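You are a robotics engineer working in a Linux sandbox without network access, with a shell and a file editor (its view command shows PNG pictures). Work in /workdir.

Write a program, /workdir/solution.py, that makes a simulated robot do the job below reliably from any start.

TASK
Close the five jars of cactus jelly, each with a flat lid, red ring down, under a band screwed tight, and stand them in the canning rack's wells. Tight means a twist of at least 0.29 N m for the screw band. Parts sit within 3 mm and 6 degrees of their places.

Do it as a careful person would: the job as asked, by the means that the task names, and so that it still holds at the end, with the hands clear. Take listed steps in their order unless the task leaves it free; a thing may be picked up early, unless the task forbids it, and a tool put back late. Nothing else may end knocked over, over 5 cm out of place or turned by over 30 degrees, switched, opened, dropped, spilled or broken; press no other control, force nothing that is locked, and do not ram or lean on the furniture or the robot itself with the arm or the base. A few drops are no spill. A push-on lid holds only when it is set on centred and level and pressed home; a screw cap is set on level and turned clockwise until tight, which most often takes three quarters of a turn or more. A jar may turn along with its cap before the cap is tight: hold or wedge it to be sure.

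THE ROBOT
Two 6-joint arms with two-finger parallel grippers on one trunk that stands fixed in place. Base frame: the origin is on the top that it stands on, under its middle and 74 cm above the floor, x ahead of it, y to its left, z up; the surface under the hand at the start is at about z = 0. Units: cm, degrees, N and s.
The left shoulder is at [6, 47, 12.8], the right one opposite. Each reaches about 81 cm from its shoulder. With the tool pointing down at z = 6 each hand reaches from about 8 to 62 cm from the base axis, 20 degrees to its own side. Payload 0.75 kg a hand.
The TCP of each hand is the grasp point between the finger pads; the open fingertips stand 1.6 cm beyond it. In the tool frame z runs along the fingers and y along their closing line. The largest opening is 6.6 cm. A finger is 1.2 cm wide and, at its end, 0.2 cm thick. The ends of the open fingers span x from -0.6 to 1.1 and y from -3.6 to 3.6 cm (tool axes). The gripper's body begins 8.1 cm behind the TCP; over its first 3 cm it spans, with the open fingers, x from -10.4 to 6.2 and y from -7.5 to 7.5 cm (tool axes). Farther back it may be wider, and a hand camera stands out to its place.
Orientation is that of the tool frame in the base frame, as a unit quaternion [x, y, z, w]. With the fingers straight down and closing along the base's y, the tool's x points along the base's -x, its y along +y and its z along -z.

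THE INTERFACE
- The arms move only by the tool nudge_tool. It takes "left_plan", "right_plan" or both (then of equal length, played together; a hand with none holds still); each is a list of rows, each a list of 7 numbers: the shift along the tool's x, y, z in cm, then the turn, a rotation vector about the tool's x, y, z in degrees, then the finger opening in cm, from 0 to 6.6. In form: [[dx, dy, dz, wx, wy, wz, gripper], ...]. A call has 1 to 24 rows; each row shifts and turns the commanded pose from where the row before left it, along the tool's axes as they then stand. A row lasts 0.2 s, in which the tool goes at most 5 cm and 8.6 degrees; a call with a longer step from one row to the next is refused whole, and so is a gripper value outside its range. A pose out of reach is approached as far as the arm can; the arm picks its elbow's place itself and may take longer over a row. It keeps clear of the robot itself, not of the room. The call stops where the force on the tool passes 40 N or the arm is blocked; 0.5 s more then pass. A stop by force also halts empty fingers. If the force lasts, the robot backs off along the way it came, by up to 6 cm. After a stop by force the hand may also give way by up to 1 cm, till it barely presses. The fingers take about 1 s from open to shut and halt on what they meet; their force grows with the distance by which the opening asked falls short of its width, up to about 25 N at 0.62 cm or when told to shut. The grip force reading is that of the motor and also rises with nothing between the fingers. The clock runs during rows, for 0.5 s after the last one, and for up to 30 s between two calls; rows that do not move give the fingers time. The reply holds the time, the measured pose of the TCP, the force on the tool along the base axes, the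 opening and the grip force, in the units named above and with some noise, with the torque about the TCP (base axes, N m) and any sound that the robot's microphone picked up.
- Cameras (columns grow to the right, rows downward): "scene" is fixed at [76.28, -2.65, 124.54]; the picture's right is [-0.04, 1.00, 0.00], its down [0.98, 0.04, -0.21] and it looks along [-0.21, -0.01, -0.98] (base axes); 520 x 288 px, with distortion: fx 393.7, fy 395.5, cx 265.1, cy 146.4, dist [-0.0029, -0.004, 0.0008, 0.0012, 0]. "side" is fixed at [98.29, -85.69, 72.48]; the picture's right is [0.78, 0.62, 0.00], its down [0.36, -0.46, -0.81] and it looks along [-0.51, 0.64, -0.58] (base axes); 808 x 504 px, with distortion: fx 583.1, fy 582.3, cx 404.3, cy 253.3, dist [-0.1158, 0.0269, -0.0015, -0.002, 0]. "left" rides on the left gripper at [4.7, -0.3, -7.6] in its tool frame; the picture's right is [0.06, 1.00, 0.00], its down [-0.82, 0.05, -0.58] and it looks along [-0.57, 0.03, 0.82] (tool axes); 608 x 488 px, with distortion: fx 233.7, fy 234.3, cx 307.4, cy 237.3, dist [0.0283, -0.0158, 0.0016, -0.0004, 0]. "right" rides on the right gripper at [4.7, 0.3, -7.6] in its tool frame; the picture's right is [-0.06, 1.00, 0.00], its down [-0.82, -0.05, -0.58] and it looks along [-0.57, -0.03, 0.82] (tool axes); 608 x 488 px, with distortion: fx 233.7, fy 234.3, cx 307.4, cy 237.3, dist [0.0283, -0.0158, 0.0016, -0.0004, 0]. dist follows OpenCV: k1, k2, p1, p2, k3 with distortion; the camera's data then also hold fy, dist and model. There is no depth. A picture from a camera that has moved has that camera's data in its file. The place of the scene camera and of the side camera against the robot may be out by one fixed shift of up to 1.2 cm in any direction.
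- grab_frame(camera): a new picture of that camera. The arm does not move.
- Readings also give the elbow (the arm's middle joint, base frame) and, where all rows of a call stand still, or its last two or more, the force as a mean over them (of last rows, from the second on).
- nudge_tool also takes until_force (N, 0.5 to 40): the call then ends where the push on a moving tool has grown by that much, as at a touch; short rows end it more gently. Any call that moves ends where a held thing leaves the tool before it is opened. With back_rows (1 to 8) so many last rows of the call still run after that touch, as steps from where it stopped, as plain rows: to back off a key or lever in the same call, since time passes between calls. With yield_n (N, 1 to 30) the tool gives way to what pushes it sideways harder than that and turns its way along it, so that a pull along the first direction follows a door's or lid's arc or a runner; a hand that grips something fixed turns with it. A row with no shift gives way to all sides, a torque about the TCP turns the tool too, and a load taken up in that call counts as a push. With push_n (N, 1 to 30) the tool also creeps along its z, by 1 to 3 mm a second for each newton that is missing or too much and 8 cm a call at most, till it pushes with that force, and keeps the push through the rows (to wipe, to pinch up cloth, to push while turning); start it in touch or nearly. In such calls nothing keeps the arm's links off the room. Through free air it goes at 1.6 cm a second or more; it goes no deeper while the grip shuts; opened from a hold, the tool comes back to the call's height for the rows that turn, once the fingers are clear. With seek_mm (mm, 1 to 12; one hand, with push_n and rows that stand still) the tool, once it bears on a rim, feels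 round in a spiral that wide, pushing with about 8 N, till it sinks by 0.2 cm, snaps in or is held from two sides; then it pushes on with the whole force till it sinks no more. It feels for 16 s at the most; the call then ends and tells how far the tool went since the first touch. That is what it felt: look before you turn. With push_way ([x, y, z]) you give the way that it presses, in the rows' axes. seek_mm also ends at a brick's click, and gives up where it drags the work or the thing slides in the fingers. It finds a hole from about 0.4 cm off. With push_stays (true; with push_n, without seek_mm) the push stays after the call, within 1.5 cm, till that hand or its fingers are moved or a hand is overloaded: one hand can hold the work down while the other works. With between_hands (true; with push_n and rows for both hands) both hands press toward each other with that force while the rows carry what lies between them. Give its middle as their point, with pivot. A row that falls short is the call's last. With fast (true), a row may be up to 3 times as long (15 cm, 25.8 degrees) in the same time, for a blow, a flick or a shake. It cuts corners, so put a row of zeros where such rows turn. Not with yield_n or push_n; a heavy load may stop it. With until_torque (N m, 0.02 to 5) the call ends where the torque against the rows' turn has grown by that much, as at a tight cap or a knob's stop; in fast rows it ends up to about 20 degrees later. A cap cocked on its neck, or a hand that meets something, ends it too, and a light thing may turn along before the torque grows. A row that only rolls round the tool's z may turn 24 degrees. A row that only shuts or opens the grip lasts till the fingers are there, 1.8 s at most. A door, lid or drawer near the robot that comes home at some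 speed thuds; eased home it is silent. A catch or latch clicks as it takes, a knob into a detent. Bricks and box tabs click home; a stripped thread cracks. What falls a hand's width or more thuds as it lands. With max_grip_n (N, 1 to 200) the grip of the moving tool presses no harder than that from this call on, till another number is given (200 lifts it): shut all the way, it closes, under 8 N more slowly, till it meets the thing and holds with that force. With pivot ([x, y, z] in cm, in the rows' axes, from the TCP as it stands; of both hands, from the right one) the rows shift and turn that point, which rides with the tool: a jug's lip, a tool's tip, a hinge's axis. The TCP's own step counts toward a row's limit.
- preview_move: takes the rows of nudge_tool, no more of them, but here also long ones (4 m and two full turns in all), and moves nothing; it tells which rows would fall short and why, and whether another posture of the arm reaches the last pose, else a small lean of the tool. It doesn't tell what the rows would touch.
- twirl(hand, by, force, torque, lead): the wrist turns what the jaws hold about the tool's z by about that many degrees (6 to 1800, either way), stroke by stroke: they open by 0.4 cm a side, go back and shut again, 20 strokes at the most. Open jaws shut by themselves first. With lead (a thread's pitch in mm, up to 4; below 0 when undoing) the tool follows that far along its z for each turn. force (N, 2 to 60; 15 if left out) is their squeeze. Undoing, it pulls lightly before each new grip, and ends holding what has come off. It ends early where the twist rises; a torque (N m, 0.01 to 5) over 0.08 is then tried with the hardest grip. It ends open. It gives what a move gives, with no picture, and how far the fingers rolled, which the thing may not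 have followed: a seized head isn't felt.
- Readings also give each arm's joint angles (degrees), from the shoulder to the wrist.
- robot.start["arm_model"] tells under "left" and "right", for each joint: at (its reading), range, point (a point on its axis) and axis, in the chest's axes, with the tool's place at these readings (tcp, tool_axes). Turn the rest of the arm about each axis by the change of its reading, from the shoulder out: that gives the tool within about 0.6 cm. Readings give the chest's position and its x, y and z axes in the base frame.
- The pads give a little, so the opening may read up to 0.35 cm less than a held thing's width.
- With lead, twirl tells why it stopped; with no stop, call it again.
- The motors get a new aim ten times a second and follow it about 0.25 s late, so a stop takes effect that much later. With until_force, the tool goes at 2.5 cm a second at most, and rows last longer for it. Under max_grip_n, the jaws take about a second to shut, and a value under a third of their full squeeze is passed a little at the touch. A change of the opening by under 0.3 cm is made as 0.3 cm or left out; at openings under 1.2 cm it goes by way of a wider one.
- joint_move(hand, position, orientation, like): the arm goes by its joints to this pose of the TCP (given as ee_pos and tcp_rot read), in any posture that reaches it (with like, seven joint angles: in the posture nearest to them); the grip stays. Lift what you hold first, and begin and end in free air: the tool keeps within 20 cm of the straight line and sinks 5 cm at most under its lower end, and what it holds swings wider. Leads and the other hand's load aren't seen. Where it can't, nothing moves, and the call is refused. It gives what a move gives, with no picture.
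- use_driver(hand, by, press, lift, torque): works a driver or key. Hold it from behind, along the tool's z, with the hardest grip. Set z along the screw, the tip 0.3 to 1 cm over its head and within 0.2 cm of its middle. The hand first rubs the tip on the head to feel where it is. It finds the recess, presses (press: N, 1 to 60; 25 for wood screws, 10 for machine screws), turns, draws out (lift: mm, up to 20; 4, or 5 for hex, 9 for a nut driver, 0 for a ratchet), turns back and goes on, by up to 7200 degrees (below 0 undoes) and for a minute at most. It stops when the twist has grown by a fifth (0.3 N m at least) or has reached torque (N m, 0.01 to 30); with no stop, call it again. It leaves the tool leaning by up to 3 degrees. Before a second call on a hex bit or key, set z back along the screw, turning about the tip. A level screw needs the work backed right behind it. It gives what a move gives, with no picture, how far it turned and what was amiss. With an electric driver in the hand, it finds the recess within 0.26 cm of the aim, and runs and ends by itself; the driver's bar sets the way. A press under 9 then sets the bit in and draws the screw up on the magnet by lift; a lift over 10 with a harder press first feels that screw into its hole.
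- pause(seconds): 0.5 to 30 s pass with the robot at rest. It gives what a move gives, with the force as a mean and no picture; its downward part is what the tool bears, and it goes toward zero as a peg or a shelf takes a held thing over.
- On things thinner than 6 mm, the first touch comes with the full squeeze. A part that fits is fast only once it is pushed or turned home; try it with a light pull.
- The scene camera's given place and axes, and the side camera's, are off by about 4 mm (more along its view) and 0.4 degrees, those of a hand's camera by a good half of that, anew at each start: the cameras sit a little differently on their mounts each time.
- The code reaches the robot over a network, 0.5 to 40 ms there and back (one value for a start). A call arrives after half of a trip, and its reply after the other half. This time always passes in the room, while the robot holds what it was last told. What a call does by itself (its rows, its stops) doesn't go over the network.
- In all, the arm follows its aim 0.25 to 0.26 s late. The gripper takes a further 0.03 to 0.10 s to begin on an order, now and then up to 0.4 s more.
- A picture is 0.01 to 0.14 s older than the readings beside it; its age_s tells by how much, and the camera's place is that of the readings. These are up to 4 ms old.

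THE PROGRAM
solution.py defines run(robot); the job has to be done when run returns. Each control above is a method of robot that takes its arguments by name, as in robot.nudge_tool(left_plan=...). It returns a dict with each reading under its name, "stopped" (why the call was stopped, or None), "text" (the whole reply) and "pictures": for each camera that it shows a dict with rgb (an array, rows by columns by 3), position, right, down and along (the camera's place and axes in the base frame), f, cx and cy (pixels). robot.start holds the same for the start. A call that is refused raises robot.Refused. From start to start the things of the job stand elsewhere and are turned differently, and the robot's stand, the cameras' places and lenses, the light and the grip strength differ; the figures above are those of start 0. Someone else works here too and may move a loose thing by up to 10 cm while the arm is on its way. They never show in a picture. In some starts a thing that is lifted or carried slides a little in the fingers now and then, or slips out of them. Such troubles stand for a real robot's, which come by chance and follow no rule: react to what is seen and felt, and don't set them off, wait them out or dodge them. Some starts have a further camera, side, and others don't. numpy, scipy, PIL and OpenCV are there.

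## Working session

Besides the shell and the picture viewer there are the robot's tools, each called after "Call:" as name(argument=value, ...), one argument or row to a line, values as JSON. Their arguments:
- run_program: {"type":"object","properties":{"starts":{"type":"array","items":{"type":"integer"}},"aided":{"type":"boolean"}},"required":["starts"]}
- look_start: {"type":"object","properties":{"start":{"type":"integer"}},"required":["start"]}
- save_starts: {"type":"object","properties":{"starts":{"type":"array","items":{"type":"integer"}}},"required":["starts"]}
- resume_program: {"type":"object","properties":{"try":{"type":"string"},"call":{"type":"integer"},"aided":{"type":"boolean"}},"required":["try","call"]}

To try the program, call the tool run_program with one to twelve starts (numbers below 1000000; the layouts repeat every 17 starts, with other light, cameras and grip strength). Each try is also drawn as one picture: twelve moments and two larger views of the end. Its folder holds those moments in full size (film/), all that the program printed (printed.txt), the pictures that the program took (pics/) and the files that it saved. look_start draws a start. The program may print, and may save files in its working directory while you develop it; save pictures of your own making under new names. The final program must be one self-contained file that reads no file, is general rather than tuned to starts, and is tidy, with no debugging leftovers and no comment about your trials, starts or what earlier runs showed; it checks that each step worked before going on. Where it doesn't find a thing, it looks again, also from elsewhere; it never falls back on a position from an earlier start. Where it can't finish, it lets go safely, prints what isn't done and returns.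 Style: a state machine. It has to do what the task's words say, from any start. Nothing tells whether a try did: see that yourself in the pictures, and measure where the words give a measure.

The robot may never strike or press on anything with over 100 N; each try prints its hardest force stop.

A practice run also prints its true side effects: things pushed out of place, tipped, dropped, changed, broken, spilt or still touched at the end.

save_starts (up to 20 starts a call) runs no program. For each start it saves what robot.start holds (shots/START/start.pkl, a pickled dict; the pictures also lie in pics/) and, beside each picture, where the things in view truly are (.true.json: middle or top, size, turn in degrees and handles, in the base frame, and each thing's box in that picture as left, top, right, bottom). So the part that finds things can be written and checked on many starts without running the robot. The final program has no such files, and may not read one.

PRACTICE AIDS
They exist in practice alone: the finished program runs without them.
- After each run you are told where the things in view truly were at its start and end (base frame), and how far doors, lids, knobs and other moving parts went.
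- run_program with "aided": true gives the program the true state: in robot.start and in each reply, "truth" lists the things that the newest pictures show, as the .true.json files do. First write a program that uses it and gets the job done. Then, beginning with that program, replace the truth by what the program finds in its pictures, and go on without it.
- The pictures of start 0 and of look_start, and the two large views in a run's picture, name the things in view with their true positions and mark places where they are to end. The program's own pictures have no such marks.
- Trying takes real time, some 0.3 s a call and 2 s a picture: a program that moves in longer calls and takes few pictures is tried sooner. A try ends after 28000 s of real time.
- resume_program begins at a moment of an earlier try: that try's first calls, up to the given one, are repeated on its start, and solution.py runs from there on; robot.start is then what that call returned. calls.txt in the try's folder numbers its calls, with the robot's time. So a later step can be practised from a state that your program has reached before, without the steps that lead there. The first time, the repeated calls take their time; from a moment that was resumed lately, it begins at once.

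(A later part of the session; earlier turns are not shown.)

```bash
cd /workdir && sed -n 1,460p src/f_job.py
```

```text
# ---------------------------------------------------------------- the job

JAR_HEIGHT, CLOSED_HEIGHT = BULK["jar"][1], BULK["closed jar"][1]
LID_RISE = 0.19  # a seated lid's top above the rim
BAND_RISE = 1.3  # a band's top above the rim, when it is well round the lid and not yet on the thread
JAR_WEIGHT, LID_SQUEEZE, SWIVEL_SQUEEZE = 4.0, 9.0, 7.0  # N
KINDS = ("jar", "lid", "band")  # in the order in which they are put together
TIGHT, MOST_STROKES = 0.29, 12  # N m, and tries to reach it
MOST_TROUBLES, MOST_SETBACKS = 40, 8  # in all, and without any progress between them
# How far from its top a jar is gripped: standing open, standing closed, lying by the neck, lying by the body.
NECK_GRIP, BAND_GRIP, MOUTH_GRIP, BODY_GRIP = 0.75, 1.7, 1.7, 4.5
ROLL_BY, SHOVE_BY, MOST_PUSHES = 2.5, 5.5, 10  # a fallen jar that has no room round it
DRAW_BY = 3.6  # a rack that is out of reach
RAISED_SLANT = 42.0  # between the fingers and a jar that they have raised by its neck
ROOT_PITCHES, YAWS = (32.0, 44.0, 54.0, 62.0, 70.0, 75.0), (0, 10, -10, 20, -20, 30, -30)
# Views for calibration: ahead, aside, distance, pitch, roll and yaw.
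VIEWS = [(-6, -6, 28, 0, 0, 0), (-4, 6, 26, 0, 60, 0), (0, 0, 24, 5, 130, 0), (0, -3, 24, 10, 60, 0), (8, 0, 26, 30, 0, 0),
         (0, -3, 24, 15, -60, 0), (-2, 2, 24, 5, -130, 0), (-3, -2, 22, 22, -55, 35), (-2, -3, 22, 28, 0, -30)]
# Where missing parts are looked for, from the middle of the mat or the board: ahead, and outward.
SEARCH = [(-3, 0), (-22, 14), (-24, -3), (-6, 20), (10, 20), (8, -9), (8, 9), (-12, -9), (0, -22), (-12, -24)]


class Grip:
    """Where a point of the tool goes, counted from the top of a part, and how the tool is turned.

    Its stops are the places that it passes there: how far ahead, and how far up."""

    def __init__(self, point, offset, r, stops=((0.0, 0.0), (0.0, 3.0)), up=UP):
        self.point, self.offset, self.r = point, offset, r
        self.ahead = unit(cross(r[:, 1], up))
        self.stops = [offset + ahead * self.ahead + rise * up for ahead, rise in stops]


def lid_grips(yaw, normal, height):
    """A lid is wider than the fingertips open, so they come down beyond its middle and draw back round it."""
    for off, pitch in itertools.product((0, 20, -20, 40, -40), (40, 32, 46, 22)):
        tilt = swing(UP, normal)
        r = tilt @ attitude(yaw + off, pitch)
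        depth = np.clip(height - 3.3 * abs(r[2, 1]) + 0.05, 0.3, 1.25)
        beyond_middle = max((depth - 0.1) * np.tan((pitch + 11.3) * RADIAN) + 0.15, 0.8 + 0.55 * (depth - 0.3))
        yield Grip(HEEL, tilt @ (beyond_middle * heading(yaw + off) - depth * UP), r, ((0.0, 0.0), (1.7, 0.0), (1.7, 3.0)))


def band_grips(yaw, normal):
    """A band is pinched by its wall."""
    for off, pitch, side in itertools.product((0, 25, -25, 50, -50), (15, 3, 27), (1, -1)):
        r = swing(UP, normal) @ attitude(yaw + off, pitch)
        yield Grip(PAD, -side * 3.25 * r[:, 1] - (0.55 - 0.5 * np.sin(pitch * RADIAN)) * normal, r)


def neck_grips(yaw, pitch):
    return [Grip(WAIST, -NECK_GRIP * UP, attitude(yaw + off, pitch), ((0.0, 0.0), (0.0, 3.2))) for off in YAWS]


def mouth_grips(jar):
    """The fingers come down before the mouth of a fallen jar, as low as they can, slide onto the neck and raise it round the foot."""
    banks = (0, 3, -3, 7, -7, 13, -13, 19, -19) + (jar.lean < 50) * (*range(30, 360, 30),)
    for bank, pitch in itertools.product(banks, (8, 0, 16)):
        own, slant = turn(jar.normal, bank) @ swing(UP, jar.normal), max(jar.lean + pitch, RAISED_SLANT)
        r, side = own @ attitude(bearing(jar.normal), slant), -own @ heading(bearing(jar.normal))
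        before, low = 2.1 + max(jar.normal @ r @ (WAIST - PAD), 0.0), min(3.3 * abs(r[2, 1]) - 0.7, 0.0) * (slant > 60)
        stops = ((before, 4.2), (before, 1.9), (before, low), (0.0, low), (0.0, 0.0))
        grip = Grip(WAIST, -np.interp(slant, (60, 85), (NECK_GRIP, MOUTH_GRIP)) * jar.normal, r, stops, side if jar.normal[2] else UP)
        edge = (0.6 - JAR_HEIGHT) * jar.normal - 3.39 * side
        arc = [edge + turn(r[:, 1], (RAISED_SLANT - slant) * k / 3) @ (grip.offset - edge) for k in (1, 2, 3)]
        grip.stops += [*arc, arc[-1] + 3.5 * UP]
        yield grip


def body_grips(floor, jar):
    """The fingers come down behind the foot of a lying jar and slide along its body, just above the floor, which must be level.

    Their leading edges lean over the jar, and so roll it into the middle."""
    for bank, pitch in itertools.product((0, 4, -4, 8, -8, 13, -13), (-8, -2, 5)):
        r, up = (turn(jar.normal, bank) @ v for v in (attitude(bearing(jar.normal), pitch), UP))
        tips = (box((TIP_FRONT - 0.3, TIP_BACK + 0.3), (-3.8, 3.8), (TIP_Z, TIP_Z), 8) - BLADE) @ r.T
        low, end = (0.25 - BULK["jar"][0] - tips[:, 2].min()) / up[2], BODY_GRIP - BULK[jar.kind][1] - 1.1 - (tips @ jar.normal).max()
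        grip = Grip(BLADE, -BODY_GRIP * jar.normal, r, ((end, 7.0), (end, low), (0.55 * end, low), (0.0, low)), up)
        if len({floor(point) for point in (jar.middle, *np.vstack([jar.centre + stop + tips for stop in grip.stops[1:]]))}) == 1:
            yield grip


class Push:
    """A fallen jar is rolled from the side, turned by a push near one end, or shoved along its axis."""

    def __init__(self, jar, way, along=0.0):
        self.jar, self.way, self.along, self.across = jar, way, along, abs(way @ jar.normal) < 0.1
        self.length = ROLL_BY if self.across else SHOVE_BY

    def outcome(self, floor):
        """Where the jar is likely to lie afterwards. floor gives the height under a point."""
        jar, (radius, height) = self.jar, BULK[self.jar.kind]
        middle = jar.middle + (0.5 if self.along else 1.0) * self.length * self.way
        axis = unit(heading(bearing(jar.normal)) + 0.09 * self.along * self.way)
        return Part(jar.kind, at_height(middle, floor(middle) + radius) + height / 2 * axis, axis)

    def grips(self, yaw):
        """The shut fingertips come down beside the jar, push, and go up again."""
        jar, extent = self.jar, 0.1 + ((self.jar.middle - self.jar.outline()) @ self.way).max()
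        start = jar.middle + self.along * jar.normal + (0.5 if self.along else 1.2) * UP
        start, end = start if self.across else at_height(start, WELL_HEIGHT + 1.0), self.length + 0.8 - extent
        stops = ((-extent - 1.6, 4.5), (-extent - 1.6, 0.0), (end, 0.0), (end - 2.0, 4.5))
        for off, pitch in itertools.product((0, 45, -45, 90, -90), (8, 25, 40)):
            grip = Grip(PAD, start - jar.centre, attitude(yaw + off, pitch))
            grip.stops = [grip.offset + ahead * self.way + up * UP for ahead, up in stops]
            yield grip


def pushes_on(jar):
    """The ways to push a fallen jar, which is never by an open mouth."""
    axis = heading(bearing(jar.normal))
    across = [Push(jar, side * cross(UP, axis), along) for side, along in itertools.product((1, -1), (0.0, 3.7, -3.7))]
    return [*across, Push(jar, axis)] + [Push(jar, -axis)] * (jar.kind != "lying jar")


def root_grips(yaw, pitch, up=UP, stops=((0.0, 0.0), (0.0, 4.6))):
    """A closed jar is wider than the fingertips open, so they come down beyond it and their roots take its band."""
    return [Grip(ROOT, -BAND_GRIP * up, swing(UP, up) @ attitude(yaw + off, pitch), stops, up) for off in YAWS]


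def ring_hooks(way, yaw):
    """The shut fingertips dip into a ring of the rack and draw it this way."""
    for pitch, off in itertools.product((20, 32, 44), (0, 30, -30)):
        grip = Grip(PAD - 1.4 * UP, 0 * UP, attitude(yaw + off, pitch))
        grip.stops = [ahead * way + up * UP for ahead, up in ((1, 5), (1, 0), (DRAW_BY + 3.8, 0), (DRAW_BY + 2, 0), (DRAW_BY + 2, 5))]
        yield grip


def crowding(gap):
    """The cost of having no more room than this."""
    return np.exp(-1.5 * np.maximum(gap, -5.0))


def cost(moves):
    return sum(move[0] for move in moves)


def twist_of(readings):
    """The twist that a band has taken, by the greatest of these readings."""
    return sum(sorted(readings)[-4:]) / 4


def levelled(r, held):
    """The tool's axes, turned so that what it holds is level."""
    return swing(r @ held.normal, UP) @ r


def seen_well(part, quality=0.4):
    return part.quality > quality and part.shown > 0.3


class Work(Part):
    """The jar that is being closed: the kind of part that is uppermost on it, and how far its band has been turned."""
    lost = False  # DEV

    def __init__(self, centre):
        super().__init__("jar", centre)
        self.top, self.strokes, self.twists = "jar", 0, []
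        self.tight = self.lost = self.wedged = False

    @property
    def closed(self):
        return Part("closed jar", self.centre + (CLOSED_HEIGHT - JAR_HEIGHT) * self.normal, self.normal)


class Job:
    """The states of the job. Each does one step, checks it, and gives the state that comes next."""

    def __init__(self, robot):
        self.link, self.room = Link(robot), Room()
        self.arms = self.left, self.right = [Arm(self.link, hand, self.room) for hand in ("left", "right")]
        self.room.fit(Shot(robot.start["pictures"]["scene"]), [arm.shoulder for arm in self.arms])
        self.busy = self.left  # the arm that worked last
        self.station = None  # the spot of the mat where the jars are closed
        self.work = None
        self.stowed = {}  # the closed jars, by their wells
        self.tried = []  # the ways to the rack that have been begun with the jar in work
        self.pushed_from = []  # how a fallen jar lay before each push
        self.feel = Feel()
        self.troubles = self.setbacks = self.slack_bands = 0

    def run(self, state):
        while state:
            checkpoint(self, state)  # DEV
            try:
                state = state()
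            except (Trouble, ArithmeticError, ValueError, cv2.error) as trouble:
                if not isinstance(trouble, Trouble): import traceback; print(traceback.format_exc())  # DEV
                state = self.recover(trouble)

    @property
    def change(self):
        """A step that has failed is tried again from another side."""
        return (0, 0, 12, -12, 22, -22)[self.setbacks % 6]

    # ------------------------------------------------------------ looking

    def make_way_for(self, arm):
        """One arm works at a time; the other waits on its own side."""
        (self.left if arm is self.right else self.right).park()
        self.busy = arm
        return arm

    def scene(self):
        return Shot(self.link.call("grab_frame", camera="scene")["pictures"]["scene"])

    def domain(self, arm):
        """The fixture that an arm takes its parts from, and their kinds."""
        return (self.room.mat, ("lid", "band")) if arm is self.left else (self.room.board, ("jar",))

    def loose(self, kind):
        return [part for part in self.room.of_kind(kind) if part is not self.work]

    def missing(self, kind):
        """How many parts of a kind must be lying loose without being known."""
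        used = self.work is not None and KINDS.index(kind) <= KINDS.index(self.work.top)
        held = kind != "jar" and self.left.held is not None and self.left.held.kind == kind
        lying = len(self.loose("lying jar")) if kind == "jar" else 0
        return WELLS - len(self.stowed) - used - held - lying - len(self.loose(kind))

    def notice(self, shot, kinds):
        """Takes note of the loose parts that a picture shows near by. One too many is one that has been moved."""
        self.room.hide_card(shot)
        taken = [jar for jar in (self.work, *self.stowed.values()) if jar]
        found = [part for part in parts_in(shot, kinds, USUAL_TOP[kinds[0]] - 0.5) if part.shown > 0.55
                 and size(part.centre - shot.origin) < 40 and all(apart(part.centre, jar.centre) > 6 for jar in taken)
                 and (part.kind != "jar" or abs(part.foot[2] - self.room.support(part.centre)) < 1.8)]
        new = [part for part in found if all(apart(part.centre, known.centre) > 3.5 for known in self.loose(part.kind))]
        for part in found:
            self.room.learn(part)
        for part in new:
            tell(self, "new", part)  # DEV
            unseen = [known for known in self.loose(part.kind) if known not in found and apart(known.centre, part.centre) < 12]
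            if unseen and self.missing(part.kind) < 0:
                self.room.forget(min(unseen, key=lambda known: apart(known.centre, part.centre)))
        if "jar" in kinds and self.missing("jar") > 0:
            for jar in self.lying_in(shot, "lying jar", taken):
                tell(self, "new", jar)  # DEV
                self.room.learn(jar)

    def lose(self, jar):
        """A jar that has to be found again becomes the jar in work."""
        self.room.forget(jar)
        self.work = self.work or Work(jar.middle)
        self.place_work(jar.middle, lost=True)

    def lying_in(self, shot, kind, taken):
        shot = shot.copy()
        for jar in (*taken, *self.loose("jar")):
            shot.hide_ahead(jar.outline(), 3)
        return lying_jars_in(shot, kind, self.room.floor)

    def search(self, arm):
        """Looks over an arm's side of the top, from place after place, till all its parts are known."""
        fixture, kinds = self.domain(arm)
        for ahead, outward in SEARCH:
            if max(map(self.missing, kinds)) > 0:
                place = fixture.world([ahead, outward * np.sign(arm.shoulder[1]), USUAL_TOP[kinds[0]] - 1])
                if shot := self.make_way_for(arm).try_view(place, 22, 10 if ahead > -20 else -4, yaw=self.change):
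                    self.notice(shot, kinds)

    def calibrate(self, arm):
        """Learns the errors of an arm's readings, and where its parts are. Gives the rack's turn."""
        room, (fixture, kinds) = self.room, self.domain(arm)
        axes = turn(UP, arm.facing(fixture.origin))
        middle = at_height(arm.shoulder, USUAL_TOP[kinds[0]]) + min(apart(arm.shoulder, fixture.origin), 45) * axes[:, 0]
        shots = [arm.view(middle + axes @ [ahead, aside, 0], *pose, study_fingers=True) for ahead, aside, *pose in VIEWS]
        for shot in shots:
            room.hide_card(shot)
        adjust(arm, shots, kinds)
        rack = room.rack
        for distance, pitch in ((24, 25), (20, 46)):
            shot = arm.view(at_height(rack.origin, WELL_HEIGHT), distance, pitch)
            rack = find_rack(shot, rack, 4.0)
            for k, well in wells_in(shot, rack).items():
                arm.note(shot, ("well", k), wells_of(rack)[k] - rack.origin + room.rack.origin, well)
        places = arm.model.calibrate()
        wells = {key[1]: at for key, at in places.items() if key[0] == "well"}
        if len(wells) < 3:
            raise Trouble("the rack's wells are not seen")
        log("calibrated", arm.hand, len(arm.model.sightings), arm.model.error, arm.model.fitness, len(wells), rack.yaw)  # DEV
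        arm.park()
        for key, at in places.items():
            if key[0] in kinds:
                room.learn(Part(key[0], at))
        return rack_through(wells, np.ones(len(wells)), rack).yaw

    def examine(self, shot, part, reach=2.5):
        """Finds a part again in a picture from close by. Where it is gone, notes what is seen instead."""
        found = locate_tilted(shot, locate(shot, part.kind, part.centre, part.normal, reach, 0.6 * reach, 8.0))
        self.room.forget(part)
        tell(self, "examine", found)  # DEV
        if seen_well(found) and abs(found.centre[2] - part.centre[2]) < 1.8:
            if reach < 2 or kind_by_colour(shot, found.centre, found.normal) in (part.kind, None):
                return self.room.learn(found)
        self.notice(shot, ("jar",) if part.kind == "jar" else ("lid", "band"))
        raise Trouble(f"the {part.kind} is not where it was")

    def measure_hold(self, arm, shot):
        """Finds how a part sits in the fingers, where it may have slid or swivelled, and masks it in the picture."""
        (p, r), held, fits = shot.tool, arm.held, []
        guess = held.moved(p, r)
        searches = [partial(locate_held, shot, held, 0.6, 6), partial(locate_held, shot, held, 1.5, 36)]
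        if held.kind in ("lid", "band"):
            searches.insert(0, lambda: locate(shot, held.kind, guess.centre, guess.normal, 1.2, 0.8, 10.0).moved(-r.T @ p, r.T))
        for search in searches:
            found = search()
            log("hold", found.kind, "q %.2f %.2f" % (found.quality, found.shown), "moved", r @ (found.centre - held.centre), "%.1f" % angle_between(found.normal, held.normal), "w", arm.width, arm.read("finger_force"), "ahead/up", ((r @ (found.centre - HEEL)) @ np.array([cross(r[:, 1], UP), UP]).T), arm.touches(found))  # DEV
            unmoved = size(found.centre - held.centre) < 0.35 and angle_between(found.normal, held.normal) < 4
            fits += [found] if seen_well(found, 0.45 if arm.load else 0.22 if unmoved else 0.34) and arm.touches(found) else []
            if fits and fits[-1].quality > 0.45:
                break
        if fits:
            arm.held = max(fits, key=lambda fit: fit.quality - 0.07 * size(fit.centre - held.centre)
                           - 0.002 * angle_between(fit.normal, held.normal))
            tell(self, "hold", arm.held.moved(p, r))  # DEV
            shot.hide(arm.held.moved(p, r).outline(), 4)
        return bool(fits)

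    def check_hold(self, arm):
        shot = arm.look()
        if not (arm.gripping and (self.measure_hold(arm, shot) or arm.load)):
            raise Trouble(f"the {arm.held.kind} does not sit in the fingers as it should")
        return shot

    def top_in(self, shot, reach):
        """The top of the jar in work, if a picture shows it standing within this reach of its last place."""
        jar, others = self.work, [*self.stowed.values(), *self.loose("jar")]
        self.room.hide_card(shot)
        kinds, heights = ("band",) if jar.tight else KINDS, (11.0, 13.6) if jar.lost else (jar.centre[2] + 0.4,)
        for height in heights:
            tops = [top for top in parts_in(shot, kinds, height) if apart(top.centre, jar.centre) < reach
                    and -0.7 < top.centre[2] - self.room.support(top.centre) - JAR_HEIGHT < 2.9
                    and (not jar.lost or top.quality > 0.52 and top.shown > 0.6)
                    and all(apart(top.centre, other.centre) > 5 for other in others)]
            if tops:
                return min(tops, key=lambda top: apart(top.centre, jar.centre))

    def top_of_work(self, arm):
        """The part that is uppermost on the jar in work, and the picture that shows it."""
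        jar = self.work
        for distance, pitch in ((15, 20), (26, 15)):
            shot = arm.view(jar.centre, distance, pitch, yaw=self.change)
            if top := self.top_in(shot, 12):
                log("work shows", top.kind, "off %.2f rise %.2f lean %.1f" % (apart(top.centre, jar.centre), top.centre[2] - jar.centre[2], top.lean))  # DEV
                tell(self, "top", top)  # DEV
                return top, shot
        jar.lost = True
        raise Trouble("the jar in work is not seen")

    def place_work(self, at, lost=False):
        """Takes note of where the jar in work stands. An open one that is off the mat is to be fetched anew."""
        jar = self.work
        jar.centre, jar.normal, jar.lost = at_height(at, (self.room.floor if lost else self.room.support)(at) + JAR_HEIGHT), UP, lost
        self.room.forget(jar)
        self.room.parts.append(jar)
        if jar.top == "jar" and not lost and self.room.mat.inside(at, MAT_SIZE) < 2.5:
            self.work = None

    # ------------------------------------------------------------ planning

    def room_for(self, arm, part, grip, spare=()):
        """How much room an arm has in a grip, and on the last bit of the way to it."""
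        least = np.inf
        for stop in grip.stops:
            if (q := arm.posture(grip.point, part.centre + stop, grip.r)) is None:
                return -np.inf
            least = min(least, arm.room_at(q, (part, *spare)), arm.ease(q))
        return least

    def best_grip(self, arm, parts, grips, spare=(), enough=0.75 * BERTH):
        """The first of these parts and its grips that has enough room, or else the one with the most."""
        tried = []
        for part in parts:
            for grip in grips(part):
                tried.append((self.room_for(arm, part, grip, spare), part, grip))
                if tried[-1][0] > enough:
                    return part, grip
        gap, part, grip = max(tried, key=lambda option: option[0], default=(-1, None, None))
        log("  ! little room", arm.hand, "%.2f" % gap)  # DEV
        if gap < -min(0.1 * self.setbacks, 0.4):
            raise Trouble(f"the {arm.hand} hand has no room to take the next part" if tried else "a part is missing")
        return part, grip

    def jar_in(self, well):
        return Part("closed jar", at_height(wells_of(self.room.rack)[well], RACK_FLOOR + CLOSED_HEIGHT))

    def waiting_jars(self):
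        """The open jars in the order in which they are taken: those that crowd the rack go first."""
        return sorted(self.loose("jar"), key=lambda jar: apart(jar.centre, self.room.rack.origin))

    def gaps_round(self, jar):
        """By arm and pitch, the room in each grip on a closed jar: to the card, each well's jar and each waiting jar."""
        others, tables = [*map(self.jar_in, range(WELLS)), *self.waiting_jars()], {}
        for arm, pitch in itertools.product((self.left, self.right), ROOT_PITCHES):
            table = [np.full(1 + len(others), -np.inf)]
            for grip in root_grips(arm.facing(jar.centre), pitch):
                postures = [arm.posture(grip.point, jar.centre + stop, grip.r) for stop in grip.stops]
                if all(q is not None for q in postures):
                    points = np.vstack([arm.bulk(q) for q in postures])
                    gaps = [self.room.card_distance(points) - 0.5, *(other.distance(points).min() + 0.3 for other in others)]
                    table.append(np.minimum(gaps, min(map(arm.ease, postures))))
            tables[arm, pitch] = np.array(table)
        return tables

    def plan(self, closed_jar=None, stands_in=None):
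        """The least crowded way to fill the rack, as moves: the cost, the well, the arm and its pitch.

        A jar that neither arm can take all the way is handed over in a well that both reach."""
        free, waiting = set(range(WELLS)) - set(self.stowed), 1 + WELLS + np.arange(len(self.waiting_jars()))
        places = {well: self.gaps_round(self.jar_in(well)) for well in free}
        places["station"] = self.gaps_round(Part("closed jar", self.station + CLOSED_HEIGHT * UP))
        places["here"] = self.gaps_round(closed_jar) if closed_jar else places["station"]

        @cache
        def move(source, well, filled):
            standing = [0, *(1 + k for k in (*self.stowed, *filled)), *waiting[len(filled):]]
            costs = {way: 0.15 + 0.3 * (way[1] / 70) ** 6 + 0.6 * (source == "here") * self.tried.count((well, *way))
                     + sum(crowding(places[end][way][:, standing].min(1).max()) for end in (source, well)) for way in places[well]}
            way = min(costs, key=costs.get)
            return 0.0 if source == "here" and well == stands_in else costs[way], well, *way

        def filling(well, filled):
            source = "station" if filled else "here"
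            ways = [[move(source, well, filled)]] + [[move(source, via, filled), move(via, well, filled)] for via in free - filled - {well, stands_in if not filled else None}]
            return min(ways, key=cost)

        plan = min(([step for n, well in enumerate(order) for step in filling(well, frozenset(order[:n]))]
                    for order in itertools.permutations(free)), key=cost)
        log("plan", [("%.2f" % c, w, a.hand[0], int(p)) for c, w, a, p in plan])  # DEV
        return plan

    def room_to_deliver(self, arm, spot, pitch):
        jar = Part("jar", spot + JAR_HEIGHT * UP)
        return max(self.room_for(arm, jar, grip, self.room.parts) for grip in neck_grips(arm.facing(spot), pitch)[:5])

    def station_cost(self, spot):
        if self.left.posture(PAD, spot + 17 * UP, attitude(self.left.facing(spot))) is None:
            return np.inf
        lids = sorted(apart(lid.centre, spot) for lid in self.loose("lid")) + [np.inf] * 2
        gaps = [2 * (lids[0] - 6.5), lids[1] - 10.5, max(self.room_to_deliver(self.right, spot, pitch) for pitch in (45, 50, 55))]
        return crowding(np.array(gaps)).sum() + 0.1 * len(self.bands_near(spot))

    def bands_near(self, spot):
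        return [band for band in self.loose("band") if apart(band.centre, spot) < 8.5]

    def free_spot(self, arm):
        """The spot of an arm's mat or board with the most room round it."""
        fixture, extent, room, reach = (self.room.mat, MAT_SIZE, 11.0, 42) if arm is self.left else (self.room.board, BOARD_SIZE, 18.0, 48)
        spots = fixture.world(box(*np.outer(np.array(extent) / 2 - 4.6, [-1, 1]), (MAT_TOP, MAT_TOP)))
        others = [self.station, self.station + 2 * EY, self.room.rack.origin, *(part.middle for part in self.room.parts)]
        return max(spots, key=lambda spot: min(room, *(apart(spot, at) for at in others)) - 0.03 * abs(apart(spot, arm.shoulder) - reach))

    def carrying_attitude(self, arm, place):
        """The tool's axes for setting down what it holds, from the side that has room; a jar may lean a little for reach."""
        held, options = arm.held, []
        level = levelled(arm.pose[1], held)
        yaw, top = arm.facing(place) - bearing(cross(level[:, 1], UP)), Part(held.kind, place + BULK[held.kind][1] * UP)
```

```bash
cd /workdir && sed -n 460,900p src/f_job.py
```

```text
        yaw, top = arm.facing(place) - bearing(cross(level[:, 1], UP)), Part(held.kind, place + BULK[held.kind][1] * UP)
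        for lean, off in itertools.product((0, 3, 6) if arm.load else (0,), (*YAWS, 40, -40)):
            grip = Grip(held.centre, 0 * UP, turn(UP, yaw + off) @ turn(level[:, 1], -lean) @ level)
            with arm.unladen():
                options.append((min(self.room_for(arm, top, grip, [self.work]), 0.75 * BERTH) - 0.2 * lean, grip.r))
        return max(options, key=lambda option: option[0])[1]

    # ------------------------------------------------------------ getting ready

    def survey(self):
        for arm in (self.right, self.left):
            arm.park()
        self.room.fit(self.scene(), [arm.shoulder for arm in self.arms])
        yaws = [self.calibrate(arm) for arm in self.arms]
        if apart(self.room.rack_in(self.scene()).origin, self.room.rack.origin) > 1.0:
            raise Trouble("the rack has been moved")
        self.room.rack = Spot(*self.room.rack.origin[:2], yaws[-1])
        log("rack", self.room.rack.origin, yaws)  # DEV
        for arm in (self.right, self.left):
            self.search(arm)
        return self.choose_station

    def choose_station(self):
        """The jars are closed near the corner of the mat that both hands reach; the mat keeps them from turning."""
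        corner = np.array([3.8, 3.8, 0.0]) - np.array([*MAT_SIZE, 0.0]) / 2
        spots = [self.room.mat.world(corner + [x, y, MAT_TOP]) for x in (0, 1.5, 3.5, 6) for y in (0, 2)]
        self.station = min(spots, key=self.station_cost)
        log("station", self.station, len(self.room.parts))  # DEV
        return self.draw_rack if max(move[0] for move in self.plan()) > 1.0 else self.next_step

    def draw_rack(self):
        """Where a well is beyond the easy reach of both hands, the empty rack is drawn a little nearer."""
        room, rack = self.room, self.room.rack

        def drawn(ring):
            return Spot(*(rack.origin + DRAW_BY * unit(at_height(ring - rack.origin, 0)))[:2], rack.yaw)

        def cost_after(ring):
            room.rack = drawn(ring)
            blocked = max(room.mat.inside(room.rack.origin, MAT_SIZE), room.board.inside(room.rack.origin, BOARD_SIZE)) > -RACK_RADIUS
            moves, room.rack = [(np.inf,)] if blocked else self.plan(), rack
            return cost(moves)

        ring = Part("well", min(wells_of(rack), key=cost_after))
        goal = drawn(ring.centre)
        hooks = [(arm, grip) for arm in self.arms for grip in ring_hooks(unit(goal.origin - rack.origin), arm.facing(ring.centre))]
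        arm, grip = max(hooks, key=lambda hook: min(self.room_for(hook[0], ring, hook[1], [rack]), BERTH))
        self.make_way_for(arm).fingers(0.0)
        above, *sweep = ring.centre + grip.stops
        arm.travel(grip.point, above, grip.r, exact=0.2)
        for at, step in zip(sweep, (0.6, 0.25, 0.5, 0.8)):
            arm.put(grip.point, at, step=step)
            log("draw", arm.pose[0] + arm.pose[1] @ grip.point - at, arm.read("contact_force"))  # DEV
        arm.open()
        room.rack = find_rack(arm.view(at_height(goal.origin, WELL_HEIGHT), 26, 25), goal, 4.0)
        log("drawn", room.rack.origin - rack.origin, room.rack.yaw - rack.yaw, room.rack.origin)  # DEV
        if apart(room.rack.origin, goal.origin) > DRAW_BY / 2:
            raise Trouble("the rack has not come along")
        return self.next_step

    def next_step(self):
        """Goes on with the jar in work, or else makes room for the next one and fetches it."""
        if self.work:
            return self.find_work if self.work.lost else self.inspect_closed_jar if self.work.tight else self.inspect_station
        if len(self.stowed) == WELLS:
            return self.finish
        for jar in sorted(self.loose("lying jar"), key=lambda jar: -jar.middle[1]):
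            if not self.loose("jar") or jar.middle[1] > self.room.rack.origin[1] - RACK_RADIUS - 7:
                return partial(self.stand_up, jar)
        if not self.loose("jar"):
            return self.look_for_jars
        if self.left.held and self.left.held.kind == "band":
            return self.put_aside
        for band in self.bands_near(self.station):
            if not self.left.held:
                return partial(self.take_band, band, self.put_aside)
        crowded = any(apart(lid.centre, self.station) < 14 for lid in self.loose("lid"))
        return self.take_lid if crowded and not self.left.held else self.take_jar

    def set_down(self, arm, spot):
        """Stands what an arm holds on a spot and takes the hand away. Gives the part as it then stands."""
        def top(r):
            return spot - UP * ((np.vstack([arm.held.outline(), FINGER]) - arm.held.centre) @ r[2]).min()

        kind, r = arm.held.kind, self.carrying_attitude(arm, spot)
        arm.travel(arm.held.centre, top(r) + 3 * UP, r)
        if kind != "closed jar" and self.measure_hold(arm, arm.look()):
            r = self.carrying_attitude(arm, spot)
        arm.put(arm.held.centre, top(r) + 0.6 * UP, r, step=0.8, exact=0.2)
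        arm.put(arm.held.centre, top(r) + (0.1 - 0.09 * arm.load) * UP, step=0.25, learn=False)
        self.leave(arm, spot)
        return Part(kind, spot + BULK[kind][1] * UP)

    def leave(self, arm, spot=None):
        """Lets go of what has been set down, and takes the fingers off it the way they came."""
        held, load, ahead = arm.held, arm.load, unit(cross(arm.aim[1][:, 1], UP))
        if load:
            arm.load = 0.0
            arm.shift(0.1 * UP, learn=False)
        arm.let_go(2.0 if held.kind == "band" else OPEN)
        if held.kind == "closed jar":
            arm.shift(0.2 * ahead + 0.2 * UP, step=0.3, exact=0.2)
        if held.kind == "lid":
            arm.shift(-min(0.4, arm.pose[0][2] + arm.pose[1][2] @ HEEL - self.room.floor(arm.pose[0])) * UP, step=0.3, learn=False)
        arm.shift(1.5 * (ahead if held.kind == "lid" else UP), step=0.5, learn=False)
        arm.shift((3.8 if held.kind == "closed jar" else 3.2) * UP, step=0.9)
        self.check_release(arm, held, load, spot)

    def check_release(self, arm, held, load, spot):
        """Shutting the fingers a little shows whether they have come away empty."""
        if held.kind != "band" and arm.fingers(5.6, force=LID_SQUEEZE) > 5.9:
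            arm.held, arm.load = held, load
            if load:
                arm.fingers(5.0)
            raise Trouble(f"the {held.kind} has stayed in the fingers")
        if load:
            self.place_work(spot)
            arm.open()

    def put_aside(self):
        self.room.learn(self.set_down(self.make_way_for(self.left), self.free_spot(self.left)))
        return self.next_step

    # ------------------------------------------------------------ the open jar

    def look_for_jars(self):
        self.search(self.right)
        if not self.loose("jar") and not self.loose("lying jar"):
            self.lose(Part("jar", self.room.board.origin))
        return self.next_step

    def arms_by_distance(self, place):
        return sorted(self.arms, key=lambda arm: apart(arm.shoulder, place))

    def places_to_look(self):
        """Where the jar in work was last, where the scene camera sees jelly that no known jar holds, and the whole top."""
        last = at_height(self.work.centre, 4)
        yield self.arms_by_distance(last)[0], last
        for arm in (self.busy, *self.arms):
            arm.park()
        shot = self.scene()
        shot.origin, shot.axes = self.room.scene_pose
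        self.room.hide_card(shot)
        for jar in (*self.stowed.values(), *self.loose("jar"), *self.loose("lying jar")):
            shot.hide(jar.outline(), 1)
        for patch in sorted(jelly_patches(shot, 80), key=partial(apart, last))[:3]:
            yield self.arms_by_distance(patch)[0], patch
        places = sorted([last, *box((22, 62), (-54, 54), (4, 4), 20)], key=partial(apart, last))
        for arm in self.arms_by_distance(last):
            yield from ((arm, place) for place in places if 25 < apart(place, arm.shoulder) < 64)

    def find_work(self):
        """The jar in work has fallen or has been moved."""
        jar, kind = self.work, "lying closed jar" if self.work.strokes else "lying jar"
        self.room.forget(*self.loose("lying closed jar"))
        for arm, place in self.places_to_look():
            if not (shot := self.make_way_for(arm).try_view(place, 25, 8, yaw=self.change)):
                continue
            top = self.top_in(shot, np.inf)
            log("look", arm.hand, place, top and (top.kind, top.centre, top.lean, top.quality, top.shown))  # DEV
            if top and (top.kind != "jar" or top.lean < 7):
                jar.top = top.kind
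                self.place_work(top.centre)
                return self.next_step
            taken = [*self.stowed.values(), *self.loose("lying jar")]
            for fallen in [Part(kind, top.centre, top.normal)] if top else self.lying_in(shot, kind, taken):
                tell(self, "found", fallen)  # DEV
                self.room.forget(jar)
                self.work = jar if jar.strokes else None
                self.room.learn(fallen)
                return partial(self.stand_up, fallen) if self.work else self.next_step
        raise Trouble("the jar in work is not found")

    def examine_lying(self, shot, jar, reach):
        found = locate_lying(shot, jar, self.room.floor(jar.middle), reach)
        tell(self, "lying", found)  # DEV
        turned = Part(jar.kind, found.foot, -found.normal)
        if not seen_well(found, 0.33) or reach > 1 and jar.normal[2] < 0.3 and mouth_shows(shot, found) < mouth_shows(shot, turned):
            self.lose(jar)
            raise Trouble("the fallen jar is not where it was")
        self.room.forget(jar)
        return self.room.learn(found)

    def stand_up(self, jar):
        """A hand takes a fallen jar by its neck if that is bare and has room round it, or else by its body."""
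        arms = self.arms_by_distance(jar.middle)
        if arms[0].held:
            return self.put_aside
        self.make_way_for(arms[0]).open()
        jar = self.examine_lying(arms[0].view(jar.middle - 3 * heading(arms[0].facing(jar.middle)), 22, 3, yaw=self.change), jar, 2.0)
        for arm, (grips, state) in itertools.product(arms, self.ways_to_take(jar)):
            with arm.unladen(OPEN):
                has_room = any(self.room_for(arm, jar, grip) > 0 for grip in grips(jar))
            if has_room:
                return self.put_aside if arm.held else partial(state, arm, jar)
        return partial(self.push_clear, jar)

    def ways_to_take(self, jar):
        """The kinds of grip that suit a fallen jar, each with the state that uses it."""
        by_neck, by_body = (mouth_grips, self.raise_by_neck), (partial(body_grips, self.room.floor), self.take_by_body)
        return [by_neck] * (jar.kind == "lying jar") + [by_body] * (jar.lean > 80)

    def gain_by(self, push):
        """What a push is worth: the room round the jar afterwards and in the grips on it, unless it has lain there before."""
        jar, in_grips = push.outcome(self.room.floor), [-3.0]
        for arm, (grips, _) in itertools.product(self.arms, self.ways_to_take(jar)):
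            with arm.unladen(OPEN):
                in_grips += [self.room_for(arm, jar, grip, [push.jar]) for grip in list(grips(jar))[::2]]
        around = self.room.distance(jar.outline(), [push.jar])
        repeats = sum(max(apart(jar.centre, before.centre), apart(jar.foot, before.foot)) < 1.7 for before in self.pushed_from)
        return min(around, 0.3) + 0.05 * min(around, 5.0) + 0.6 * min(max(in_grips), 1.5) - repeats

    def push_clear(self, jar):
        """A fallen jar that leaves the fingers no room is pushed to where there is more."""
        options = []
        for push in pushes_on(jar):
            gain = self.gain_by(push)
            for arm in self.arms:
                with arm.unladen(0.0):
                    for grip in push.grips(arm.facing(jar.middle)):
                        beside = arm.room_at(arm.posture(PAD, jar.centre + grip.stops[1], grip.r))
                        gap = min(self.room_for(arm, jar, grip), beside + 0.4, 1.0)
                        options.append((gap > 0, gain + 0.3 * gap, arm, grip, push))
            log("push", push.way, push.along, "gain %.2f" % gain, max((option[:2] for option in options if option[4] is push)))  # DEV
        has_room, _, arm, grip, push = max(options, key=lambda option: option[:2])
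        if not has_room or len(self.pushed_from) >= MOST_PUSHES:
            self.lose(jar)
            raise Trouble("no hand has room at the fallen jar")
        if arm.held:
            return self.put_aside
        self.make_way_for(arm).fingers(0.0)
        above, *sweep = jar.centre + grip.stops
        arm.travel(PAD, above, grip.r, exact=0.2)
        self.pushed_from.append(jar)
        self.lose(jar)
        for at, step in zip(sweep, (0.6, 0.15, 0.6)):
            arm.put(PAD, at, step=step, learn=step > 0.2)
            log("pushed", arm.hand, arm.pose[0] + arm.pose[1] @ PAD - at, arm.read("contact_force"))  # DEV
        self.lose(push.outcome(self.room.floor))
        return self.find_work

    def raise_by_neck(self, arm, jar):
        """The jar is held lightly and swivels as its neck is raised. Then it is gripped hard and lifted."""
        self.make_way_for(arm).open()
        grip = self.best_grip(arm, [jar], mouth_grips)[1]
        arm.travel(WAIST, jar.centre - 3.5 * jar.normal * jar.lean / 90 - 7.5 * grip.r[:, 2], grip.r, exact=0.15)
        jar = self.examine_lying(arm.look(), jar, 1.0)
        grip = self.best_grip(arm, [jar], mouth_grips)[1]
        above, *stops, lifted = jar.centre + grip.stops + self.change / 60 * grip.r[:, 1]
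        log("grip", to_vector(grip.r @ attitude(bearing(jar.normal)).T), self.room_for(arm, jar, grip))  # DEV
        arm.put(WAIST, above, grip.r, step=1.0)
        for at, exact in zip(stops, (0.06, 0.08, None, None)):
            arm.put(WAIST, at, step=0.35, exact=exact)
            log("at", arm.pose[0] + arm.pose[1] @ WAIST - at, arm.read("contact_force"), arm.q)  # DEV
        self.lose(jar)
        if arm.fingers(5.0, force=SWIVEL_SQUEEZE) < 5.8:
            raise Trouble("the fingers have missed the jar's neck")
        self.room.forget(self.work)
        for at in stops[4:]:
            arm.put(WAIST, at, step=0.4, learn=False)
            log("w", arm.width, arm.read("finger_force"), arm.pose[0] + arm.pose[1] @ WAIST - at)  # DEV
        arm.fingers(4.5)
        axis = attitude(0.0, RAISED_SLANT)[2]
        arm.hold(Part("jar", WAIST + size(grip.offset) * axis, axis).moved(*arm.pose), JAR_WEIGHT)
        arm.put(WAIST, lifted, step=0.5, learn=False)
        self.check_hold(arm)
        return partial(self.bring_jar, arm, True)

    def take_by_body(self, arm, jar):
        """The fingertips feel for the floor, since they must pass as low as they can and yet not rub on it."""
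        self.make_way_for(arm).open()
        grip = self.best_grip(arm, [jar], partial(body_grips, self.room.floor))[1]
        log("grip", to_vector(attitude(bearing(jar.normal)).T @ grip.r), (grip.stops[0] - grip.offset) @ jar.normal, self.room_for(arm, jar, grip))  # DEV
        arm.travel(BLADE, jar.centre + grip.stops[0], grip.r, exact=0.12)
        before, jar = jar, self.examine_lying(arm.look(), jar, 1.0)
        spin = swing(before.normal, jar.normal)
        behind, halfway, end = jar.centre + np.array(grip.stops[1:]) @ spin.T
        self.lose(jar)
        arm.put(BLADE, behind + 1.5 * UP, spin @ grip.r, step=0.7, exact=0.08)
        arm.put(BLADE, behind - 0.6 * UP, step=0.25, learn=False)
        lift = (arm.pose[0] + arm.pose[1] @ BLADE - behind + 0.35) * UP
        log("lift", lift, arm.read("contact_force"))  # DEV
        for at, exact in ((behind, 0.06), (halfway, 0.1), (end, 0.15)):
            arm.put(BLADE, at + lift, step=0.3, exact=exact)
            log("at", (arm.pose[0] + arm.pose[1] @ BLADE - at - lift) @ turn(UP, bearing(jar.normal)), arm.read("contact_force"))  # DEV
            tell(self, "    ", jar, True)  # DEV
        if arm.fingers(5.0) < 5.9:
            raise Trouble("the fingers have missed the lying jar")
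        tell(self, "gripped", jar, True); log("w", arm.width)  # DEV
        self.room.forget(self.work)
        arm.hold(Part("closed jar" if self.work.strokes else "jar", jar.centre + lift, jar.normal), JAR_WEIGHT)
        arm.held.centre -= EY * arm.held.centre[1]
        arm.shift(3 * UP, step=0.6)
        tell(self, "lifted", arm.carried, True)  # DEV
        self.check_hold(arm)
        return partial(self.bring_jar, arm)

    def upend(self, arm, spot):
        """Sets a jar that is held across the fingers on the edge of its foot, and lets it swivel upright round that edge."""
        def grips(_):
            for pitch, off in itertools.product((62, 56, 50), YAWS):
                grip = Grip(held.centre - depth * held.normal, -depth * UP, attitude(arm.facing(spot) + off, pitch))
                edge, slant = 3.0 * grip.ahead - height * UP, angle_between(grip.r @ held.normal, UP)
                arc = [edge + turn(grip.r[:, 1], slant * k / 3) @ (grip.offset - edge) for k in (3, 2, 1, 0)]
                grip.stops = [arc[0] + 2.5 * UP, *arc, arc[-1] + 1.5 * (grip.ahead + UP), arc[-1] + 2.2 * grip.ahead + 7.5 * UP]
                yield grip

        held, height = arm.held, BULK[arm.held.kind][1]
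        jar, depth = Part(held.kind, spot + height * UP), (held.centre - BLADE) @ held.normal
        with arm.unladen():
            grip = self.best_grip(arm, [jar], grips)[1]
        above, *arc, off_it, clear = jar.centre + grip.stops
        arm.travel(grip.point, above, grip.r, exact=0.2)
        tell(self, "slanted", arm.carried, True); log("w", arm.width, "lean", arm.carried.lean)  # DEV
        arm.put(grip.point, arc[0] - 0.3 * UP, step=0.35, learn=False)
        arm.load = 0.0
        arm.fingers(5.0, force=SWIVEL_SQUEEZE)
        for at in arc[1:]:
            arm.put(grip.point, at - 0.2 * UP, step=0.3, learn=False)
            log("swivel", arm.pose[0] + arm.pose[1] @ grip.point - at, arm.read("contact_force"), arm.width, arm.read("finger_force"))  # DEV
            tell(self, "swivel", jar, True)  # DEV
        arm.let_go()
        tell(self, "let go", jar, True)  # DEV
        arm.put(grip.point, off_it, step=0.4, learn=False)
        tell(self, "off it", jar, True)  # DEV
        arm.put(grip.point, clear, step=0.6)
        tell(self, "upright", jar, True)  # DEV
        self.check_release(arm, held, JAR_WEIGHT, spot)

    def take_jar(self):
        arm = self.make_way_for(self.right)
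        rooms = {pitch: min(self.room_to_deliver(arm, self.station, pitch), BERTH) for pitch in (45, 40, 50, 55, 60)}
        pitches = sorted(rooms, key=lambda pitch: -rooms[pitch])[:3]

        def grips(jar):
            return [grip for pitch in pitches for grip in neck_grips(arm.facing(jar.centre) + self.change, pitch)]

        arm.open()
        jar = self.best_grip(arm, self.waiting_jars(), grips)[0]
        shot = arm.view(jar.centre, 18, 22, yaw=self.change)
        self.notice(shot, ("jar",))
        jar, grip = self.best_grip(arm, [self.examine(shot, self.room.at(jar))], grips)
        arm.travel(WAIST, jar.centre - 2 * grip.ahead + 4 * UP, grip.r, exact=0.15)
        jar = self.examine(arm.look(), jar, 1.2)
        arm.put(WAIST, jar.centre + 1.7 * UP, step=0.7, exact=0.06)
        arm.put(WAIST, jar.centre + 0.3 * UP, step=0.35, exact=0.1)
        arm.put(WAIST, jar.centre + grip.offset, step=0.3)
        log("at", arm.pose[0] + arm.pose[1] @ WAIST - jar.centre - grip.offset, arm.read("contact_force"))  # DEV
        if arm.fingers(5.0) < 5.8:
            raise Trouble("the fingers have missed the jar's neck")
        self.room.forget(jar)
        self.work = Work(jar.centre)
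        arm.hold(Part("jar", jar.centre), JAR_WEIGHT)
        arm.shift(3 * UP, step=1.0)
        self.check_hold(arm)
        return partial(self.bring_jar, arm)

    def bring_jar(self, arm, back=False):
        """Stands a jar on the station, or back on the board where the right hand can't take it there."""
        across, self.pushed_from = arm.held.normal[2] > -0.2, []
        back = arm is self.right and (back or across or self.work.strokes)
        spot = self.free_spot(arm) if back else self.station
        if across:
            self.upend(arm, spot)
        else:
            self.set_down(arm, spot)
        if not back and not self.work.strokes:
            self.setbacks = 0
        return self.next_step

    # ------------------------------------------------------------ closing it

    def inspect_station(self):
        """Sees how far the jar in work has got, and whether the last part sits right."""
        arm, jar = self.make_way_for(self.left), self.work
        if not arm.held:
            arm.open()
        top, shot = self.top_of_work(arm)
        off = apart(top.centre, jar.centre)
        if off > 3 or top.kind == "jar" and top.lean > 7:
            self.place_work(top.centre, lost=top.lean > 7)
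            return self.next_step
        rise = top.centre[2] - jar.centre[2]
        if KINDS.index(top.kind) > KINDS.index(jar.top):
            self.setbacks = 0
        jar.top, held = top.kind, arm.held and arm.held.kind
        if top.kind == "jar":
            rim = self.room.floor(top.centre) + JAR_HEIGHT
            jar.centre = top.centre if abs(top.centre[2] - rim) < 0.4 and top.lean < 3 else locate(
                shot, "jar", on_plane(shot, top.centre, rim), UP, 0.6, 0.3, 2.0).centre
            return {None: self.take_lid, "lid": self.set_lid}.get(held, self.put_aside)
        if top.kind == "lid":
            if rise < 0.3 and off < 0.8:
                jar.centre, off = at_height(top.centre, jar.centre[2]), 0.0
            if off < 0.3 and top.lean < 4:
                return {None: self.take_band, "band": self.set_band}.get(held, self.put_aside)
            return self.put_aside if held else partial(self.nudge_lid if off > 0.3 and self.setbacks < 3 else self.take_lid, top)
        if held:
            return self.put_aside
        bare = colour_shares(shot, top.centre, top.normal, [0.6, 1.4, 2.1])[0] > 0.15
        if not jar.strokes and (bare or top.lean > 6 or off > 0.8):
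            return partial(self.take_band, top)
        jar.centre = at_height(top.centre, jar.centre[2])
        if rise > 0.75:
            jar.tight, jar.twists = False, []
        return self.inspect_closed_jar if jar.tight else partial(self.tighten, top)

    def choose(self, kind, part, grips):
        """The given part, or else the loose one nearest to the station, and a grip on it."""
        self.make_way_for(self.left).open()
        if part is None and not self.loose(kind):
            self.search(self.left)
        parts = [part] if part else sorted(self.loose(kind), key=lambda part: apart(part.centre, self.station))
        return self.best_grip(self.left, parts, grips, self.under(part))

    def under(self, part):
        """The jar that a part lies on, if any."""
        return [self.work] if part and self.work and apart(part.centre, self.work.centre) < 4 else []

    def recheck(self, part, reach=2.5):
        """Looks at a lid or band from where the hand is. One that lies on the jar is not a loose part."""
        shot = self.left.look()
        if self.under(part):
            found = locate_tilted(shot, locate(shot, part.kind, part.centre, part.normal, 1.2, 0.8, 8.0))
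            return found if seen_well(found) else part
        return self.examine(shot, part, reach)

    def take_lid(self, lid=None):
        def grips(lid):
            """A lid that lies askew on the jar is best taken along the way that it has strayed."""
            normal, height = lid.normal if lid.lean > 4 else UP, lid.centre[2] - self.room.floor(lid.centre)
            if self.under(lid):
                strayed = wrap(2 * (bearing(self.work.centre - lid.centre) - arm.facing(lid.centre))) / 2
                yield from itertools.islice(lid_grips(arm.facing(lid.centre) + strayed, normal, 0.8), 4)
            yield from lid_grips(arm.facing(lid.centre) + self.change, normal, 0.36 if self.under(lid) or height < 0.85 else height)

        arm = self.left
        lid, grip = self.choose("lid", lid, grips)
        arm.travel(HEEL, lid.centre + 3.2 * UP, grip.r)
        lid = self.recheck(lid)
        grip = self.best_grip(arm, [lid], grips, self.under(lid))[1]
```

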